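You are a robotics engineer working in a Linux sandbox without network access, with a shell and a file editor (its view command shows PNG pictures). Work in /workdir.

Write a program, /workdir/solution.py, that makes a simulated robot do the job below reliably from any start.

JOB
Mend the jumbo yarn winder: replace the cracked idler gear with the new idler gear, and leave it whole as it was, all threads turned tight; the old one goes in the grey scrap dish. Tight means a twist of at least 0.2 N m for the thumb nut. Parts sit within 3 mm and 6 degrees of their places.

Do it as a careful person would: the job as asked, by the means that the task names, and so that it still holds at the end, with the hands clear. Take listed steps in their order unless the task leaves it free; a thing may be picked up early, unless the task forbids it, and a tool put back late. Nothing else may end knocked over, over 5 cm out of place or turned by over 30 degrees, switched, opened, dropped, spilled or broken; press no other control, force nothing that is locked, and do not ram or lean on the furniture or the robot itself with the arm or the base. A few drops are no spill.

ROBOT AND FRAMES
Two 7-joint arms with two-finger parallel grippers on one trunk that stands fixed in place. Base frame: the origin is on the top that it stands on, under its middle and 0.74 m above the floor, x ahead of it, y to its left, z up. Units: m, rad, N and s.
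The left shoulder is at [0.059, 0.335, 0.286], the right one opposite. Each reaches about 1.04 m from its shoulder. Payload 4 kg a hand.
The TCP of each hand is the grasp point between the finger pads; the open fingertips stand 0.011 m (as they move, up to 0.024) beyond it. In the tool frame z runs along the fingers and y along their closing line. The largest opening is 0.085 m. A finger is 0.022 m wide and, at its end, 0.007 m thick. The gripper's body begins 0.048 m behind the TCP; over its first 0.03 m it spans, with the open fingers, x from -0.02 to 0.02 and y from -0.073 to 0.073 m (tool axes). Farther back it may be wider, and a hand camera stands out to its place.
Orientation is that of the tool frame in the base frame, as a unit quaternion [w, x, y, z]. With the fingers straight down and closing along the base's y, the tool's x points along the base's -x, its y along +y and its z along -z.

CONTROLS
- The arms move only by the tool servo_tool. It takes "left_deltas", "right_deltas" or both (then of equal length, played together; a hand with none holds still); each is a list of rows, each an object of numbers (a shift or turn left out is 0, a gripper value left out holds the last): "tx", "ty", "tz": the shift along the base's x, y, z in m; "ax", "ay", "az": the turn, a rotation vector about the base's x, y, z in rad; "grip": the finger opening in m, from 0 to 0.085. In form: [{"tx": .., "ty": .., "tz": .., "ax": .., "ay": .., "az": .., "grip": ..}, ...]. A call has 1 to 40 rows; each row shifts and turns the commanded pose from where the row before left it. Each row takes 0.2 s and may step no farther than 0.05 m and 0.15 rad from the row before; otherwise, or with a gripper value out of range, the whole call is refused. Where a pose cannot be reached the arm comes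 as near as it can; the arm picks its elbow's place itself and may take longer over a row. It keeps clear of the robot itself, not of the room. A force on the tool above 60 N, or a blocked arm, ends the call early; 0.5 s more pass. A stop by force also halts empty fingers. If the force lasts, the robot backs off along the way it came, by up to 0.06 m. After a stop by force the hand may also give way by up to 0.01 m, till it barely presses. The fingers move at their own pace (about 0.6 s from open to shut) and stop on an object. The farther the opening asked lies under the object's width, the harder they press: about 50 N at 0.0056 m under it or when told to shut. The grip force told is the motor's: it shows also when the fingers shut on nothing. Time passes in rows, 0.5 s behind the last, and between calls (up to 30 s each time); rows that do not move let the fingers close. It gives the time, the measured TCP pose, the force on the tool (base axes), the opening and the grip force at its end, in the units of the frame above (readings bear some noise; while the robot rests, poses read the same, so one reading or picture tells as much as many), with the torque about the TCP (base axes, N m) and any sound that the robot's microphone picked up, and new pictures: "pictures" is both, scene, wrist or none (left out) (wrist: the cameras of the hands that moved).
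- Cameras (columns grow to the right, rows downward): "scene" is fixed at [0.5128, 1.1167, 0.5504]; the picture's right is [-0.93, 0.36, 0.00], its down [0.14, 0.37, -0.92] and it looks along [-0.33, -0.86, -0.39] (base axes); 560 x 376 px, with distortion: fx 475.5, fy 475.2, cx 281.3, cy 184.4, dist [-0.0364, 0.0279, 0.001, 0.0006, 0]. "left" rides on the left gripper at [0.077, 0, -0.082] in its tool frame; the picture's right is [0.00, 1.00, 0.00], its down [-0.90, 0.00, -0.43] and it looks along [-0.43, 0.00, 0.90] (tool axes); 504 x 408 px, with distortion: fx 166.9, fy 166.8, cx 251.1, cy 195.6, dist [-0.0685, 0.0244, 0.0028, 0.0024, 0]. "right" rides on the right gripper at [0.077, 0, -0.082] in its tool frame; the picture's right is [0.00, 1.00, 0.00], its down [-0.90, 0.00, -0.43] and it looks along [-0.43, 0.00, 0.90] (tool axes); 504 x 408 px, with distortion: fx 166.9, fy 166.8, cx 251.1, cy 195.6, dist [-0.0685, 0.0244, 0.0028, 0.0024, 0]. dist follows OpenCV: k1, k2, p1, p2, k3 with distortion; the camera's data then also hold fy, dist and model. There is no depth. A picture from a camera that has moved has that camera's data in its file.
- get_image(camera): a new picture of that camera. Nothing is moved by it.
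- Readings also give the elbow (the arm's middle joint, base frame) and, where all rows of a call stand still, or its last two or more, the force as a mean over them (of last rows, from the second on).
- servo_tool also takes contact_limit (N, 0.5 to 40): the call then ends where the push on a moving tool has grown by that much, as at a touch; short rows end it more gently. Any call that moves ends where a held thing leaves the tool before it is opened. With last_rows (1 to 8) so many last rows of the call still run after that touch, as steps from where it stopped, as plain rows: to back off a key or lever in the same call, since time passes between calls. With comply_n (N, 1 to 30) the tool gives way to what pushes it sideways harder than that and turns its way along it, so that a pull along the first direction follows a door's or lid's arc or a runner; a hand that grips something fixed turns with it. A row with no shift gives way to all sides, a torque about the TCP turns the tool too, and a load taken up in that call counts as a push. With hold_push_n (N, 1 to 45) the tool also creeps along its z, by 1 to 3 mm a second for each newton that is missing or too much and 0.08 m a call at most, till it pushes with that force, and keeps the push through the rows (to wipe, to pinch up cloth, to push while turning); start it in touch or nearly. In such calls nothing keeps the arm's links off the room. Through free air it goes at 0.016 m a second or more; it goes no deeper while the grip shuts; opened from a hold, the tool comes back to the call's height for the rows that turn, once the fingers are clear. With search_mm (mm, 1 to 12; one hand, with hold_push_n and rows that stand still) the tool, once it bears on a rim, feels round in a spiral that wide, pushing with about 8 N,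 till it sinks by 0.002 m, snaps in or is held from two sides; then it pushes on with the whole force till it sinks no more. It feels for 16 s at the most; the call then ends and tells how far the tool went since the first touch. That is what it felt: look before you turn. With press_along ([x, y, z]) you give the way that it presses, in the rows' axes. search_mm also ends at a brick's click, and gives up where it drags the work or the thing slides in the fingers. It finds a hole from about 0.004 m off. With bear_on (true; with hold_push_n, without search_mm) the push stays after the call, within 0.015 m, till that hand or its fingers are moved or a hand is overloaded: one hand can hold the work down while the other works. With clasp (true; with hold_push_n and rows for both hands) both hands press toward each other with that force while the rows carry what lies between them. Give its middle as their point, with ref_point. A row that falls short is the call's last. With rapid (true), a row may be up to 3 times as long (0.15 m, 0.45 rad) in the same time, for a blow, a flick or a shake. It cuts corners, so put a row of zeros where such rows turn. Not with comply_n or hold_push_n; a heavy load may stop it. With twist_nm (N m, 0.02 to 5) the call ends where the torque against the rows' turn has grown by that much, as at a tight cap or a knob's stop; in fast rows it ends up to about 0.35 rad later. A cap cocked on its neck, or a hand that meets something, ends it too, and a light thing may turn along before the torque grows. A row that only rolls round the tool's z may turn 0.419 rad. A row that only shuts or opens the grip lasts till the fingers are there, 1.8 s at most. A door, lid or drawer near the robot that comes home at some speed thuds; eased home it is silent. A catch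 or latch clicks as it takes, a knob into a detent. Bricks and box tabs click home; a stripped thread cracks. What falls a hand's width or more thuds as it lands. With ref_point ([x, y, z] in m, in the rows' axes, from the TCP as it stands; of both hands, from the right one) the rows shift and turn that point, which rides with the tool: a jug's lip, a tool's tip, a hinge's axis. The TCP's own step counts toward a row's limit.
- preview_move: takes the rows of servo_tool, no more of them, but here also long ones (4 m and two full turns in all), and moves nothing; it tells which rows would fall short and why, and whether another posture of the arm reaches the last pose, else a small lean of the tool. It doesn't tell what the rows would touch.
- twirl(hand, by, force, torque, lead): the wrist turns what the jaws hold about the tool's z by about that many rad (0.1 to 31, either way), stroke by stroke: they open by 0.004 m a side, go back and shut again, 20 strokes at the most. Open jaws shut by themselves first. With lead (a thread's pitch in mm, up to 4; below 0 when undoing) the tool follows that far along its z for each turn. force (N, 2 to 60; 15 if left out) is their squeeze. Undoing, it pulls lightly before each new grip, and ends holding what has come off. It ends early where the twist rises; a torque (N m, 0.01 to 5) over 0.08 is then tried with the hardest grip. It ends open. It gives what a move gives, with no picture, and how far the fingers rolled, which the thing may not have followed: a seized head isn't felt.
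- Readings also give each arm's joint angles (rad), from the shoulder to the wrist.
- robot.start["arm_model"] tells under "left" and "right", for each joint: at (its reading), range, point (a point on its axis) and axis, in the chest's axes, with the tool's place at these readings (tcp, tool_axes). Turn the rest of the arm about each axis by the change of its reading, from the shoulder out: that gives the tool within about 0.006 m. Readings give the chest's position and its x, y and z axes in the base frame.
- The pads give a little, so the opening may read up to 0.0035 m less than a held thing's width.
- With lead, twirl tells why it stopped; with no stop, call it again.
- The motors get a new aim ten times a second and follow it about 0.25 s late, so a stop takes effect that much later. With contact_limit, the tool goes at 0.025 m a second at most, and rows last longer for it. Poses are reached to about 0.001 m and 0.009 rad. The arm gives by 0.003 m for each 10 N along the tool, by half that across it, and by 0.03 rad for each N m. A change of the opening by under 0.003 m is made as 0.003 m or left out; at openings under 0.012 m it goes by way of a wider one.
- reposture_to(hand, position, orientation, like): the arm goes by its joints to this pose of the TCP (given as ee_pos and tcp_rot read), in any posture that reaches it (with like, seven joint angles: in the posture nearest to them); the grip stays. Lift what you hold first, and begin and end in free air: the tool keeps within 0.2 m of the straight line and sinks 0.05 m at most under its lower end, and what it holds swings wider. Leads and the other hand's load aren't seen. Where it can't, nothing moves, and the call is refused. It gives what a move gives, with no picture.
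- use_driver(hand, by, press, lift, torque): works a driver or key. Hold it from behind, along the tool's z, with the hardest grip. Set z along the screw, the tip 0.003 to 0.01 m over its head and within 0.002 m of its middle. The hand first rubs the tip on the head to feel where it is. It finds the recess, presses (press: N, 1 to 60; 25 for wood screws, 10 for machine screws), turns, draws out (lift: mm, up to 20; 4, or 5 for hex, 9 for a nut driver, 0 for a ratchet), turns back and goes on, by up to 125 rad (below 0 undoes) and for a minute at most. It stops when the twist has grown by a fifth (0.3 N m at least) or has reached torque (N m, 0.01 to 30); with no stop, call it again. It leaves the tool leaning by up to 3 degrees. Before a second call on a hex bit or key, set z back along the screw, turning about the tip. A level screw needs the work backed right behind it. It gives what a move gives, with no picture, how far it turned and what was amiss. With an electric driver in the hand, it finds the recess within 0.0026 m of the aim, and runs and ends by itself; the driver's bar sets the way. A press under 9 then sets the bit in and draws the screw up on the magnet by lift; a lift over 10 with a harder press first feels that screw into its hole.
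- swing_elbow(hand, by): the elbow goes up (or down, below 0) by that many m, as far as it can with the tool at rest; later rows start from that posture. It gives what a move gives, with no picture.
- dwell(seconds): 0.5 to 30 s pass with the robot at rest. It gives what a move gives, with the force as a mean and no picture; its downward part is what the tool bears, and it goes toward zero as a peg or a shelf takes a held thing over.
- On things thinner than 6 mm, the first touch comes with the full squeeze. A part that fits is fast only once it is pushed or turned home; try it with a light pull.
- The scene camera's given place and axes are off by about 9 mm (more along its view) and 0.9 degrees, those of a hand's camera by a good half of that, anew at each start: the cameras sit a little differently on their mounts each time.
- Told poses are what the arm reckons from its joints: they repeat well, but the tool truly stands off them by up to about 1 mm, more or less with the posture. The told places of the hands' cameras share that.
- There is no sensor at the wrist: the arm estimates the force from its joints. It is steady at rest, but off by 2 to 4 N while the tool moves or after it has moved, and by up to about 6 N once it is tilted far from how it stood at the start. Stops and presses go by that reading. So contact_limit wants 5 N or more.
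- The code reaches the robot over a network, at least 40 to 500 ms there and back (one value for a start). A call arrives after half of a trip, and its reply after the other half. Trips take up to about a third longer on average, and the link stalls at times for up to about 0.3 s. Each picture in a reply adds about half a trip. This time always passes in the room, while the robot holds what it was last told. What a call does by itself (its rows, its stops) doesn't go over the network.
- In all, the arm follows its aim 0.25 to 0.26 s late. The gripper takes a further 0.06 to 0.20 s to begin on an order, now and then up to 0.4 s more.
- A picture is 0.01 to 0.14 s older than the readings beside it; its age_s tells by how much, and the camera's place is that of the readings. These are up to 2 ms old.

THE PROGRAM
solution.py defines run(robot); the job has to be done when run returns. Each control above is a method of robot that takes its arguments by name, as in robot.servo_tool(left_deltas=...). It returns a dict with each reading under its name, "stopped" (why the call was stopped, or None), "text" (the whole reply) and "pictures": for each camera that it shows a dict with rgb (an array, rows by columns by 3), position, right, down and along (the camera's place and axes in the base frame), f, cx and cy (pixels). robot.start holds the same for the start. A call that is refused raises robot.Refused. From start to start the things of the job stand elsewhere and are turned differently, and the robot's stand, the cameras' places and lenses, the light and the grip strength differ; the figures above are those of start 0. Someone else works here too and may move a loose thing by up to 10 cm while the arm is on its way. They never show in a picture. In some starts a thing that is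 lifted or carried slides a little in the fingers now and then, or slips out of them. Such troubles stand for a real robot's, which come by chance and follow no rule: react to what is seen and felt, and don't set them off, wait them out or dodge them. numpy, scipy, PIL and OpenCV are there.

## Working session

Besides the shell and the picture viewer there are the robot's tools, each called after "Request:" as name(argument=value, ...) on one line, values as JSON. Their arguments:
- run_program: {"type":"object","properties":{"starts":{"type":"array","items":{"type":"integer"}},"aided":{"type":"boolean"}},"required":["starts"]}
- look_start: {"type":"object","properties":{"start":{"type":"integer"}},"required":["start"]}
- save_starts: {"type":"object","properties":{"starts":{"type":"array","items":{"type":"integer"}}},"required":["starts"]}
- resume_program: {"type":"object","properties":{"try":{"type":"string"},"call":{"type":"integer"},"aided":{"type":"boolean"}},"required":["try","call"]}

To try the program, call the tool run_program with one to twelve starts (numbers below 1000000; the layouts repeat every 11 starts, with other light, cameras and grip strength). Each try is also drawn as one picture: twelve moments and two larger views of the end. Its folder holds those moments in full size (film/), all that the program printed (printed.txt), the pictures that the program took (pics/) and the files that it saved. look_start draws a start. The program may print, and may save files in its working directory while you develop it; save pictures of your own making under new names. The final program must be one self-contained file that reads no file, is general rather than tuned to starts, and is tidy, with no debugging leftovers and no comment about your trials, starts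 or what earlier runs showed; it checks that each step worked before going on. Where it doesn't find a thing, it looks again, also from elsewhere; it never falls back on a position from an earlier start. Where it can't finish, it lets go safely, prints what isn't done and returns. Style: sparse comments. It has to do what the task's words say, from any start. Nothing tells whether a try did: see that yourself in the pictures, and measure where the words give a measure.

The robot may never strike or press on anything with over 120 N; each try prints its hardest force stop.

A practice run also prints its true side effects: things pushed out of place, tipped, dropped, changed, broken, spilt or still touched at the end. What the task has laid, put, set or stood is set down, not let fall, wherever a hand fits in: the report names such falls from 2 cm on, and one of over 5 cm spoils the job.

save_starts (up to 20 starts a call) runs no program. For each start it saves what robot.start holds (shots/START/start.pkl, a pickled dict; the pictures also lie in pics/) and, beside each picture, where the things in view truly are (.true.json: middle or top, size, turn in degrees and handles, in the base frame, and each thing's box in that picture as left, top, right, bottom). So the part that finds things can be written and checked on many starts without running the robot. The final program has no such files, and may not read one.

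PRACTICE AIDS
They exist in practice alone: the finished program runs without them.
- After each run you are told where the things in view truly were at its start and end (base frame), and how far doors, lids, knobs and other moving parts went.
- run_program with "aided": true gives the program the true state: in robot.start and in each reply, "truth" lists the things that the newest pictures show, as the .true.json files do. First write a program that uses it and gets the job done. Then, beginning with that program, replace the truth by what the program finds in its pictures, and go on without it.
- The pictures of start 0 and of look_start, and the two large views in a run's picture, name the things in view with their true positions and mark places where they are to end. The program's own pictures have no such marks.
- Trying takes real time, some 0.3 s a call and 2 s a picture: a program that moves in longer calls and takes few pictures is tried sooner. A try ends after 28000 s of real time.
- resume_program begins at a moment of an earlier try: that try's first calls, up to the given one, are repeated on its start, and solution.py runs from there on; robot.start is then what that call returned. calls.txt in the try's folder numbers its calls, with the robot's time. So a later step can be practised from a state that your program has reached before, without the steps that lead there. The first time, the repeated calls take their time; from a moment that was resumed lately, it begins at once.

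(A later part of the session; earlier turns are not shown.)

```bash
cd /workdir && wc -l src/*.py dev/hooks.py && cat src/a_geom.py src/b_models.py
```

```text
  151 src/a_geom.py
   71 src/b_models.py
  184 src/c_vision.py
  183 src/d_arm.py
  485 src/e_job.py
   83 dev/hooks.py
 1157 total
"""Replace the cracked idler gear of the jumbo yarn winder."""
import cv2
import numpy as np
from scipy.spatial import ConvexHull
from scipy.spatial.transform import Rotation

UP = np.array([0.0, 0.0, 1.0])


class Failed(Exception):
    pass


class Dropped(Exception):
    pass


# ---------------------------------------------------------------- poses

def pose(shift=(0, 0, 0), turn=(0, 0, 0)):
    T = np.eye(4)
    T[:3, :3] = Rotation.from_rotvec(turn).as_matrix()
    T[:3, 3] = shift
    return T


def flat(x=0.0, y=0.0, z=0.0, yaw=0.0):
    return pose((x, y, z), (0, 0, yaw))


def apply(T, points):
    return np.asarray(points, float) @ T[:3, :3].T + T[:3, 3]


def rotvec(T):
    return Rotation.from_matrix(T[:3, :3]).as_rotvec()


def yaw_of(T):
    return np.arctan2(T[1, 0], T[0, 0])


def tilt_of(T):
    return np.arccos(np.clip(T[2, 2], -1, 1))


def wrap(angle, period=2 * np.pi):
    return (angle + period / 2) % period - period / 2


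def heading(angle):
    return np.array([np.cos(angle), np.sin(angle), 0.0])


def unit(v):
    return v / np.maximum(np.linalg.norm(v, axis=-1, keepdims=True), 1e-12)


inv, norm = np.linalg.inv, np.linalg.norm


# ---------------------------------------------------------------- shapes

def drum(radius, z0, z1, x=0.0, y=0.0, top=None, sides=24):
    a = np.arange(sides) * 2 * np.pi / sides
    return np.array([(x + r * np.cos(t), y + r * np.sin(t), z)
                     for r, z in ((radius, z0), (top or radius, z1)) for t in a])


def slab(x0, x1, y0, y1, z0, z1, corner=0.0):
    return np.vstack([drum(corner, z0, z1, x, y, sides=16)
                      for x in (x0 + corner, x1 - corner) for y in (y0 + corner, y1 - corner)])


def cog(count, root, tip, z0, z1, paint, flank=(0.0021, 0.0019, 0.0008)):
    edge = zip((root - 0.001, (root + tip) / 2, tip), flank)
    tooth = np.array([(r, s * w, z) for r, w in edge for s in (-1, 1) for z in (z0, z1)])
    teeth = [apply(flat(yaw=2 * np.pi * k / count), tooth) for k in range(count)]
    return [(solid, paint) for solid in teeth + [drum(root, z0, z1, sides=2 * count)]]


class Shape:
    """A rigid thing as a union of convex, painted solids."""

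    def __init__(self, solids):
        self.solids = solids
        self.paints = np.array([paint for _, paint in solids])
        self.corners = np.vstack([points for points, _ in solids])
        planes, ends, sides, owner = [], [], [], []
        for k, (points, _) in enumerate(solids):
            hull = ConvexHull(points)
            planes.append(np.unique(hull.equations.round(7), axis=0))
            for j in range(3):
                other = hull.neighbors[:, j]
                sharp = (other > np.arange(len(other))) & (norm(hull.equations - hull.equations[other], axis=1) > 1e-6)
                ends.append(points[np.delete(hull.simplices, j, 1)][sharp])
                sides.append(np.stack([hull.equations, hull.equations[other]], 1)[sharp])
                owner += [k] * sharp.sum()
        self.first = np.cumsum([0] + [len(p) for p in planes[:-1]])
        self.planes, self.ends, self.sides = np.vstack(planes), np.vstack(ends), np.vstack(sides)
        self.owner = np.array(owner)

    def cloud(self):
        """Points spread over the solids, close enough to test them against a map of heights."""
        middles = np.array([points.mean(0) for points, _ in self.solids])[self.owner]
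        rims = np.linspace(self.ends[:, 0], self.ends[:, 1], 8)
        points = np.vstack([*rims, *((rims + middles) / 2)])
        return points[np.unique((points / 0.006).round(), axis=0, return_index=True)[1]]

    def crossings(self, eye, points, margin):
        """Per ray and solid: whether it is hit, and the share of the way to the point at which it is entered."""
        height = self.planes @ np.r_[eye, 1] - margin
        rate = (points - eye) @ self.planes[:, :3].T
        share = -height / np.where(np.abs(rate) < 1e-12, 1e-12, rate)
        enter = np.maximum.reduceat(np.where(rate < -1e-12, share, 0), self.first, 1)
        leave = np.minimum.reduceat(np.where(rate < -1e-12, np.inf, share), self.first, 1)
        return enter < leave, enter

    def silhouette(self, eye, spacing):
        """Points on the rims of the solids as seen from eye, with their outward ways and solids."""
        facing = self.sides @ np.r_[eye, 1] > 0
        rim = np.flatnonzero(facing[:, 0] != facing[:, 1])
        a, b = self.ends[rim, 0], self.ends[rim, 1]
        out = np.cross(unit(a - eye), b - a)
        run = np.r_[0, np.cumsum(norm(out, axis=1))]
        at = np.arange(spacing / 2, run[-1], spacing)
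        k = np.searchsorted(run, at) - 1
        out = unit(out) * np.sign((out * self.sides[rim, :, :3].sum(1)).sum(1))[:, None]
        share = (at - run[k]) / (run[k + 1] - run[k])
        return a[k] + share[:, None] * (b - a)[k], out[k], self.owner[rim[k]]


class Thing:
    def __init__(self, name, shape, T=None):
        self.name, self.shape, self.T = name, shape, T
        self.paint = shape.paints[0]
        self.radius = norm(shape.corners[:, :2], axis=1).max()
        self.height = shape.corners[:, 2].max()


class Part(Thing):
    """A thing to be handled.

    It looks the same after 1 / folds of a turn. The TCP takes it at grasp (in its own frame), the jaws closing along
    its y on width. It is free of the winder once it is rise above its seat."""

    def __init__(self, name, shape, seat, folds, grasp, width, rise):
        super().__init__(name, shape)
        self.seat, self.folds, self.grasp, self.width, self.rise = seat, folds, grasp, width, rise
        self.cloud = shape.cloud()
        self.seated = False


# ---------------------------------------------------------------- the winder, about its idler pin, x toward the spindle

# Mean and spread of log(red / green), log(blue / green) and log(green), with the table as the reference.
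PAINTS = {name: np.float32(tone) for name, tone in {
    'table': ((-0.12, -0.28, 4.9), (0.05, 0.055, 0.6)),
    'green': ((-0.65, -0.55, 4.6), (0.22, 0.2, 0.6)),
    'white': ((0.03, -0.12, 5.4), (0.04, 0.08, 0.3)),
    'grey': ((0.07, -0.06, 4.8), (0.045, 0.05, 0.4)),
    'wood': ((0.24, -0.5, 5.15), (0.08, 0.15, 0.35)),
    'brown': ((0.45, -0.35, 4.25), (0.14, 0.12, 0.4)),
    'brass': ((0.35, -1.1, 4.3), (0.18, 0.35, 0.5)),
    'yellow': ((0.15, -1.1, 5.0), (0.08, 0.3, 0.4)),
    'dark': ((0.1, -0.12, 3.9), (0.1, 0.12, 0.45)),
}.items()}
MOUNT_SLACK = np.array([0.004] * 3 + [0.008] * 3)

STUDS = (-0.05, 0.05)
BASE = [(slab(-0.1823, 0.1486, -0.075, 0.075, 0, 0.018, 0.02), 'wood')]
FRAME = Shape(BASE + [(drum(0.0055, 0.018, 0.0205, x, y, sides=12), 'dark')
                      for x in (-0.166, 0.1087) for y in (-0.058, 0.058)]
              + [(drum(0.009, 0.018, 0.05, 0, y), 'wood') for y in STUDS]
              + [(drum(0.003, 0.05, 0.068, 0, y, sides=8), 'plain') for y in STUDS]
              + [(drum(0.0105, 0.018, 0.0205), 'dark'), (drum(0.004, 0.02, 0.059, sides=8), 'plain'),
                 (drum(0.004, 0.018, 0.155, 0.13, 0.05, top=0.008, sides=8), 'plain')])
CRANK = Shape(cog(30, 0.0545, 0.063, 0.021, 0.035, 'white')
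              + [(drum(0.0075, 0.044, 0.059), 'dark'), (drum(0.011, 0.035, 0.087, -0.042, sides=8), 'plain')])
SPINDLE = Shape(cog(10, 0.015, 0.0232, 0.021, 0.035, 'white')
                + [(drum(0.01, 0.035, 0.063, top=0.008), 'plain'),
                   (slab(-0.005, 0.005, -0.005, 0.005, 0.063, 0.079), 'plain')])
OLD_GEAR, NEW_GEAR = (Shape(cog(13, 0.0206, 0.0291, 0, 0.014, paint) + [(drum(0.012, 0.01, 0.028), paint)])
                      for paint in ('yellow', 'green'))
BRIDGE = Shape([(slab(-0.015, 0.015, -0.0643, 0.0643, 0, 0.01, 0.006), 'brown'),
                (slab(0, 0.0637, -0.015, 0.015, 0, 0.01, 0.006), 'brown')])
NUT = Shape([(drum(0.0134, 0.007, 0.016), 'brass'), (drum(0.008, 0, 0.007), 'brass')])
CONE = pose((0.0005, 0, 0.032), (0, 0.2, 0))
HEAD = Shape([(drum(0.02, 0, 0.03), 'wood'), (apply(CONE, drum(0.0466, 0, 0.0045, sides=40)), 'wood'),
              (apply(CONE, drum(0.0181, 0.0045, 0.0906, top=0.0132)), 'wood')])
DISH = Shape([(slab(-0.055, 0.055, -0.055, 0.055, 0, 0.022, 0.012), 'grey')])

CRANK_SEAT, SPINDLE_SEAT = flat(-0.0866), flat(0.0466, yaw=np.pi / 10)
GEAR_SEAT, BRIDGE_SEAT, HEAD_SEAT = flat(z=0.021), flat(z=0.05), SPINDLE_SEAT @ flat(z=0.063)
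NUT_SEATS = [flat(0, y, 0.06) for y in STUDS]


def joined(*placed):
    return Shape([(apply(T, points), paint) for shape, T in placed for points, paint in shape.solids])


SKETCH = joined((Shape(BASE), flat()), (Shape([(drum(0.059, 0.021, 0.035), 'white')]), CRANK_SEAT),
                (BRIDGE, BRIDGE_SEAT), (HEAD, HEAD_SEAT))


def fingertip(opening):
    return np.interp(opening, (0.018, 0.04, 0.06, 0.085), (0.0244, 0.0226, 0.0191, 0.0109))


def gripper(opening):
    tip, y = fingertip(opening), opening / 2
    finger = np.vstack([slab(-0.0115, 0.0115, y, y + 0.008, tip - 0.001, tip),
                        slab(-0.0115, 0.0115, y, y + 0.015, tip - 0.038, tip - 0.018)])
    link = np.vstack([slab(-0.015, 0.015, y, y + 0.022, tip - 0.05, tip - 0.036),
                      slab(-0.021, 0.021, 0.012, 0.073, -0.09, -0.055)])
    body = np.vstack([slab(-0.02, 0.02, -0.04, 0.04, -0.06, -0.048), drum(0.04, -0.12, -0.08, sides=12)])
    return Shape([(points * (1, side, 1), 'dark') for points in (finger, link) for side in (1, -1)] + [(body, 'dark')])


def hand_cloud(opening):
    camera = slab(0.055, 0.108, -0.022, 0.022, -0.12, -0.068)
    return Shape(gripper(opening).solids + [(camera, 'dark'), (drum(0.06, -0.3, -0.13, sides=12), 'white')]).cloud()
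```

```bash
cd /workdir && cat src/c_vision.py src/d_arm.py
```

```text
# ---------------------------------------------------------------- pictures

def sample(image, uv, how=cv2.INTER_LINEAR):
    uv = np.asarray(uv, np.float32)
    rows = uv.reshape(-1, uv.shape[-2], 2)
    return cv2.remap(image, rows, None, how).reshape(uv.shape[:-1] + image.shape[2:])


class View:
    """A picture with its camera; mount is the shared correction of where that camera sits."""

    def __init__(self, picture, mount, blockers=()):
        axes = np.stack([picture['right'], picture['down'], picture['along']], 1)
        self.told = pose(picture['position'], Rotation.from_matrix(axes).as_rotvec())
        self.mount, self.blockers = mount, list(blockers)
        self.focal = np.array([picture['f'], picture['fy']])
        self.centre = np.array([picture['cx'], picture['cy']])
        self.dist = picture['dist']
        rgb = cv2.GaussianBlur(picture['rgb'].astype(np.float32), (0, 0), 0.7)
        self.size = np.array(rgb.shape[1::-1])
        r, g, b = cv2.split(rgb)
        light = (r + g + b) / 3
        bands = cv2.merge([light, 2 * (r - g), 1.5 * (b - g)])
        level = cv2.GaussianBlur(light, (0, 0), 3)[..., None] + 40
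        self.slopes = [cv2.Scharr(bands, -1, dx, 1 - dx) / 32 / level for dx in (1, 0)]
        log = np.log(rgb + 4)
        tone = np.dstack([log[..., 0] - log[..., 1], log[..., 2] - log[..., 1], log[..., 1]])
        green = (np.abs(tone[..., :2] - PAINTS['table'][0][:2]) < 0.13).all(-1)
        if green.sum() > 1000:
            tone += np.float32(PAINTS['table'][0] - np.median(tone[green], 0))
        odds = {name: np.exp(-0.5 * (((tone - mean) / spread) ** 2).sum(-1)) / np.sqrt(np.prod(spread))
                for name, (mean, spread) in PAINTS.items()}
        total = sum(odds.values()) + 0.1
        self.paint = {name: np.float32(o / total) for name, o in odds.items()}

    def camera(self, nudge=np.zeros(6)):
        return self.told @ pose(*np.split(self.mount + nudge, 2))

    def project(self, points, camera=None):
        p = apply(inv(self.camera() if camera is None else camera), points)
        x, y = np.moveaxis(np.clip(p[..., :2] / np.maximum(p[..., 2:], 1e-3), -9, 9), -1, 0)
        k1, k2, p1, p2, k3 = self.dist
        r = x * x + y * y
        gain = 1 + r * (k1 + r * (k2 + r * k3))
        return np.stack([x * gain + 2 * p1 * x * y + p2 * (r + 2 * x * x),
                         y * gain + p1 * (r + 2 * y * y) + 2 * p2 * x * y], -1) * self.focal + self.centre

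    def sees(self, points, others=(), margin=0.001):
        eye, uv = self.camera()[:3, 3], self.project(points)
        clear = ((uv > 4) & (uv < self.size - 5)).all(-1)
        for thing in self.blockers + list(others):
            back = inv(thing.T)
            hit, enter = thing.shape.crossings(apply(back, eye), apply(back, points[clear]), margin)
            clear[clear] = ~(hit & (enter < 1)).any(1)
        return clear

    def outline(self, shape, T, others=(), spacing=2.5):
        """The rim points of a shape that should show as edges: points (its frame), normals (picture), paints."""
        eye = self.camera()[:3, 3]
        pixel = norm(T[:3, 3] - eye) / self.focal[0]
        points, out, owner = shape.silhouette(apply(inv(T), eye), spacing * pixel)
        world, paints = apply(T, points), shape.paints[owner]
        keep = self.sees(world) & (paints != 'plain')
        for other, place in [(shape, T)] + [(t.shape, t.T) for t in others]:
            back, k = inv(place), np.flatnonzero(keep)
            hit, enter = other.crossings(apply(back, eye), apply(back, world[k]), 0.0008)
            hides = (1 - enter) * norm(world[k] - eye, axis=1)[:, None] > 0.002
            if place is T:
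                hides |= shape.paints == paints[k, None]
                hides[np.arange(len(k)), owner[k]] = False
            keep[k] = ~(hit & hides).any(1)
        points, out, world = points[keep], out[keep] @ T[:3, :3].T, world[keep]
        uv = self.project(world)
        along = unit(self.project(world + 1e-4 * np.cross(out, unit(world - eye))) - uv)
        normal = along[:, ::-1] * (1, -1)
        normal *= np.sign(((self.project(world + 1e-4 * out) - uv) * normal).sum(1))[:, None]
        return points, normal, paints[keep]

    def edges(self, uv, normal, paints, gap=2.0):
        """At uv (..., n, 2): the slope across each rim, and how far its paint lies inside and not outside."""
        slope = sum(sample(s, uv, cv2.INTER_CUBIC) * normal[:, k, None] for k, s in enumerate(self.slopes))
        step = np.zeros(uv.shape[:-1])
        for name in set(paints):
            k = paints == name
            inside, outside = (sample(self.paint[name], uv[..., k, :] + s * normal[k]) for s in (-gap, gap))
            step[..., k] = inside - outside
        return norm(slope, axis=-1), step

    def match(self, thing, others, reach):
        points, normal, paints = self.outline(thing.shape, thing.T, others)
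        if len(points) < 5:
            return None
        uv = self.project(apply(thing.T, points))
        offsets = np.arange(-reach - 0.5, reach + 0.6, 0.5)
        slope, step = self.edges(uv + offsets[:, None, None] * normal, normal, paints)
        peak = (slope[1:-1] >= slope[:-2]) & (slope[1:-1] > slope[2:])
        worth = (slope / (slope + 0.04) * (0.3 + 0.7 * np.maximum(step, 0)))[1:-1] * peak
        best = (worth * np.exp(-0.5 * (offsets[1:-1, None] / reach) ** 2)).argmax(0)
        k = np.arange(len(points))
        a, b, c = (slope[best + j, k] for j in range(3))
        offset = offsets[best + 1] + 0.25 * np.clip((a - c) / np.minimum(a - 2 * b + c, -1e-9), -1, 1)
        return points, uv + offset[:, None] * normal, normal, worth[best, k]


def fit(things, views, slack, others=(), reaches=(4, 3, 2, 1.5), frame=None, calibrate=False):
    """Move things as one (and the camera's mount) till their rims lie on edges; gives the share of rim that does.

    slack is how far they are expected to be off, along and about the axes of frame."""
    frame = things[0].T if frame is None else frame
    local = [inv(frame) @ thing.T for thing in things]
    slack = np.r_[slack, MOUNT_SLACK * calibrate]
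    free, x, share = np.flatnonzero(slack), np.zeros(12), 0.0
    mount = views[0].mount

    def misses(x):
        T = frame @ pose(x[:3], x[3:6])
        return np.concatenate([((view.project(apply(T @ own, points), view.camera(x[6:])) - edge) * normal).sum(1)
                               for view, own, points, edge, normal, _ in found])

    for reach in reaches:
        found = [(view, own, *match) for view in views for thing, own in zip(things, local)
                 if (match := view.match(thing, [t for t in (*things, *others) if t is not thing], reach))]
        if not found:
            return 0.0
        worth = np.concatenate([match[-1] for match in found])
        slopes = np.stack([(misses(x + 1e-5 * np.eye(12)[k]) - misses(x)) / 1e-5 for k in free], 1)
        for scale in (1.0, 0.6, 0.4, 0.3):
            miss = misses(x)
            weight = worth / (1 + (miss / (scale * reach)) ** 2) ** 2
            prior = (x + np.r_[np.zeros(6), mount])[free] / slack[free] ** 2
            x[free] -= np.linalg.solve(slopes.T * weight @ slopes + np.diag(slack[free] ** -2),
                                       slopes.T @ (weight * miss) + prior)
        share = np.mean(np.minimum(worth / 0.3, 1) * (np.abs(misses(x)) < 1))
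        for thing, own in zip(things, local):
            thing.T = frame @ pose(x[:3], x[3:6]) @ own
        mount += x[6:]
        x[6:] = 0
    return share


def cells(x0, x1, y0, y1, pitch):
    return np.stack(np.meshgrid(np.arange(x0, x1, pitch), np.arange(y0, y1, pitch), [0.0], indexing='ij'), -1)[:, :, 0]


def painted(views, paint, points, others=()):
    """Per view and point: how much the picture shows that paint there, or nan where it doesn't show the point."""
    line = points.reshape(-1, 3)
    maps = [np.where(view.sees(line, others).reshape(points.shape[:2]),
                     sample(view.paint[paint], view.project(points)), np.nan) for view in views]
    return np.array(maps)


def patches(views, paint, radius, height, centre, span, others=(), count=4):
    """The places where most of a patch of that paint and size is seen."""
    pitch = max(radius / 5, 0.004)
    grid = cells(centre[0] - span, centre[0] + span, centre[1] - span, centre[1] + span, pitch)
    maps = painted(views, paint, grid + height * UP, others)
    mean = np.nansum(maps, 0) / (np.isfinite(maps).sum(0) + 0.5)
    worth = cv2.GaussianBlur(mean, (0, 0), 0.6 * radius / pitch) - cv2.GaussianBlur(mean, (0, 0), 1.5 * radius / pitch)
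    peaks = (worth >= cv2.dilate(worth, np.ones((7, 7)))) & (worth > 0.02)
    return grid[peaks][np.argsort(-worth[peaks])[:count]]


def search(shape, views, guesses, others=(), span=0.012, gap=2.0):
    """The best of the guessed poses, each shifted about on the table, and how well its rims match."""
    shifts = cells(-span, span * 1.01, -span, span * 1.01, span / 4).reshape(-1, 1, 3)
    best = 0.0, None
    for T in guesses:
        total, count = np.zeros(len(shifts)), 10.0
        for view in views:
            points, normal, paints = view.outline(shape, T, others, spacing=1.5 * gap)
            if len(points) > 4:
                slope, step = view.edges(view.project(apply(T, points) + shifts), normal, paints, gap)
                total += (0.7 * step + 0.3 * slope / (slope + 0.04)).sum(1)
                count += len(points)
        if total.max() / count > best[0]:
            best = total.max() / count, pose(shifts[total.argmax(), 0]) @ T
    return best


def turns(spot, folds, step, rest=np.eye(4)):
    return [flat(*spot, yaw) @ rest for yaw in np.arange(0, 2 * np.pi / folds - 1e-6, step)]


# ---------------------------------------------------------------- the arm

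FINGERS_DOWN = pose(turn=(np.pi, 0, 0))
WRIST = np.array([0, 0, -0.3095])
NEAREST, FARTHEST = 0.245, 0.715
OPEN = 0.085


def upright(x, y, z, yaw):
    """The tool pointing down, with its camera toward yaw."""
    return flat(x, y, z, yaw) @ FINGERS_DOWN


def raised(T, height):
    return pose(height * UP) @ T


def turned(T, turn, point):
    return pose(point, turn) @ pose(-np.asarray(point)) @ T


def tool_yaw(T):
    return np.arctan2(T[0, 1], -T[1, 1])


class Arm:
    def __init__(self, robot, hand):
        self.robot, self.hand = robot, hand
        start, model = robot.start, robot.start['arm_model'][hand]
        self.shoulder = np.array(model['point'][1]) @ start['chest axes'] + start['chest position']
        self.roll_sign = -np.sign(np.dot(model['axis'][6], model['tool_axes'][2]))
        self.mount = np.zeros(6)
        self.read(start)
        self.first_view = View(start['pictures'][hand], self.mount, [Thing('hand', gripper(self.opening), self.T)])
        self.camera_to_tool = inv(self.first_view.told) @ self.T

    def read(self, reply, aim=None):
        """Take in a reply. The commanded pose isn't told, so it is tracked from the rows and the readings."""
        turn = Rotation.from_quat(np.roll(reply[self.hand + '_tcp_rot'], -1)).as_rotvec()
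        self.T = pose(reply[self.hand + '_ee_pos'], turn)
        self.opening = reply[self.hand + '_gripper_width']
        self.last_joint = reply[self.hand + '_joint angles'][6]
        self.stopped = reply.get('stopped')
        if aim is None or self.stopped or norm(self.T[:3, 3] - aim[:3, 3]) > 0.0015:
            self.aim, self.trust = self.T, 0.5
        else:
            off = inv(aim) @ self.T
            self.aim = aim @ pose(self.trust * off[:3, 3], self.trust * rotvec(off))
            self.trust = max(0.25, self.trust / (1 + self.trust))

    def move(self, *targets, step=0.03, turn=0.14, grip=None, **options):
        """Go straight through the target poses; false if the move was stopped."""
        rows, aims, at = [], [], self.aim
        for target in targets:
            shift, spin = target[:3, 3] - at[:3, 3], rotvec(target @ inv(at))
            count = int(max(1, np.ceil(norm(shift) / step), np.ceil(norm(spin) / turn)))
            for k in range(1, count + 1):
                rows.append(dict(zip(('tx', 'ty', 'tz', 'ax', 'ay', 'az'), (np.r_[shift, spin] / count).tolist())))
                aims.append(turned(pose(shift * k / count) @ at, spin * k / count, at[:3, 3] + shift * k / count))
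            at = target
        if grip is not None:
            rows[0]['grip'] = float(grip)
        for k in range(0, len(rows), 40):
            self.read(self.robot.servo_tool(**{self.hand + '_deltas': rows[k:k + 40]}, **options), aims[k:k + 40][-1])
            if self.stopped:
                return False
        return True

    def grip(self, opening):
        self.read(self.robot.servo_tool(**{self.hand + '_deltas': [{'grip': float(opening)}]}), self.aim)

    def roll(self, angle, advance=0.0, **options):
        """Turn about the tool's z, anticlockwise from above, and rise by advance."""
        count = int(np.ceil(abs(angle) / 0.4))
        return self.move(*[self.aim @ flat(z=-advance * k / count, yaw=-angle * k / count)
                           for k in range(1, count + 1)], turn=0.41, **options)

    def twirl(self, **options):
        self.read(self.robot.twirl(hand=self.hand, **options))
        return self.stopped or ''

    def look(self):
        view = View(self.robot.get_image(camera=self.hand)['pictures'][self.hand], self.mount)
        view.tool = view.told @ self.camera_to_tool
        view.blockers.append(Thing('hand', gripper(self.opening), view.tool))
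        return view

    def bearing(self, point):
        return np.arctan2(point[1] - self.shoulder[1], point[0] - self.shoulder[0])

    def twist(self, T):
        """How far the wrist is rolled from the middle of its range at that pose."""
        return wrap(tool_yaw(T) - self.bearing(T[:3, 3]))

    def twist_now(self):
        about = 1.2 * self.roll_sign * self.last_joint
        return about + wrap(self.twist(self.aim) - about)

    def reaches(self, T):
        return NEAREST <= norm(apply(T, WRIST) - self.shoulder) <= FARTHEST

    def leaned(self, T, pivot):
        """T, leaned about pivot toward or away from the shoulder no more than it takes to be in reach."""
        axis = heading(self.bearing(pivot) + np.pi / 2)
        for angle in sorted(np.radians(np.arange(-45, 45, 0.5)), key=abs):
            if self.reaches(leaning := turned(T, angle * axis, pivot)):
                return leaning
        raise Failed('a place is out of reach')

    def route(self, goal):
        """Poses from here to goal that skirt the shoulder and keep the wrist within its range."""
        ends = self.aim, goal
        first, last = (T[:3, 3] - self.shoulder for T in ends)
        twists = self.twist_now(), self.twist(goal)
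        leans = [rotvec(inv(upright(0, 0, 0, tool_yaw(T))) @ T) for T in ends]
        keep_off = min(norm(first[:2]), norm(last[:2]), 0.3)
        bearings = self.bearing(self.aim[:3, 3]), self.bearing(goal[:3, 3])
        sweep = abs(twists[1] - twists[0] + bearings[1] - bearings[0]) + norm(leans[1] - leans[0])
        poses = []
        for share in np.linspace(0, 1, int(max(norm((last - first)[:2]) / 0.02, sweep / 0.12)) + 2):
            point = first + share * (last - first)
            point[:2] *= max(1, keep_off / norm(point[:2]))
            point += self.shoulder
            yaw = self.bearing(point) + twists[0] + share * (twists[1] - twists[0])
            poses.append(upright(*point, yaw) @ pose(turn=leans[0] + share * (leans[1] - leans[0])))
        return poses


# ---------------------------------------------------------------- the table

class Bench:
    """Where the table is bare, and how high the things on it stand."""

    PITCH, CORNER, TALLEST = 0.005, np.array([-0.5, -1.1]), 0.28

    def __init__(self):
        self.grid = cells(self.CORNER[0], 1.2, self.CORNER[1], 1.1, self.PITCH)
        self.top = np.zeros(self.grid.shape[:2], bool)
        self.clutter = np.zeros(self.grid.shape[:2], np.float32)

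    def index(self, points):
        k = np.clip(((points[..., :2] - self.CORNER) / self.PITCH).round().astype(int), 0, np.array(self.top.shape) - 1)
        return k[..., 0], k[..., 1]

    def grown(self, cell_map, margin):
        size = 2 * round(margin / self.PITCH) + 1
        return cv2.dilate(np.float32(cell_map), cv2.getStructuringElement(cv2.MORPH_ELLIPSE, (size, size)))

    def heights(self, things):
        tops = np.zeros_like(self.clutter)
        solids = [apply(thing.T, points) for thing in things for points, _ in thing.shape.solids]
        for points in sorted(solids, key=lambda p: p[:, 2].max()):
            rim = cv2.convexHull(np.stack(self.index(points)[::-1], 1).astype(np.int32))
            cv2.fillConvexPoly(tops, rim, float(points[:, 2].max()))
        return tops

    def survey(self, views, things):
        """What is neither table nor one of the things is clutter, as high as no picture sees the table through it."""
        def table_behind(points):
            return (painted(views, 'table', points) > 0.5).sum(0)

        known = self.grown(self.heights(things) > 0, 0.015) > 0
        bare = cv2.morphologyEx(np.uint8(table_behind(self.grid) >= 2), cv2.MORPH_OPEN, np.ones((3, 3)))
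        labels = cv2.connectedComponents(np.uint8(bare | known))[1]
        joined_up = labels == labels[self.index(things[0].T[:3, 3])]
        rim = cv2.convexHull(np.argwhere(joined_up & (bare > 0))[:, ::-1].astype(np.int32))
        self.top = cv2.fillConvexPoly(np.zeros_like(bare), rim, 1) > 0
        strange = cv2.morphologyEx(np.uint8(self.top & ~joined_up), cv2.MORPH_OPEN, np.ones((5, 5))) > 0
        self.clutter[:] = 0.01 * strange
        for z in np.arange(0.02, self.TALLEST, 0.02):
            solid = table_behind(self.grid + z * UP) == 0
            self.clutter[strange & solid] = z + 0.02

    def terrain(self, things, margin):
        return self.grown(np.maximum(self.heights(things), self.clutter), margin)

    def clearance(self, terrain, points):
        return (points[:, 2] - terrain[self.index(points)]).min()

    def room(self, blocked):
        return cv2.distanceTransform(np.uint8(~blocked), cv2.DIST_L2, 5) * self.PITCH
```

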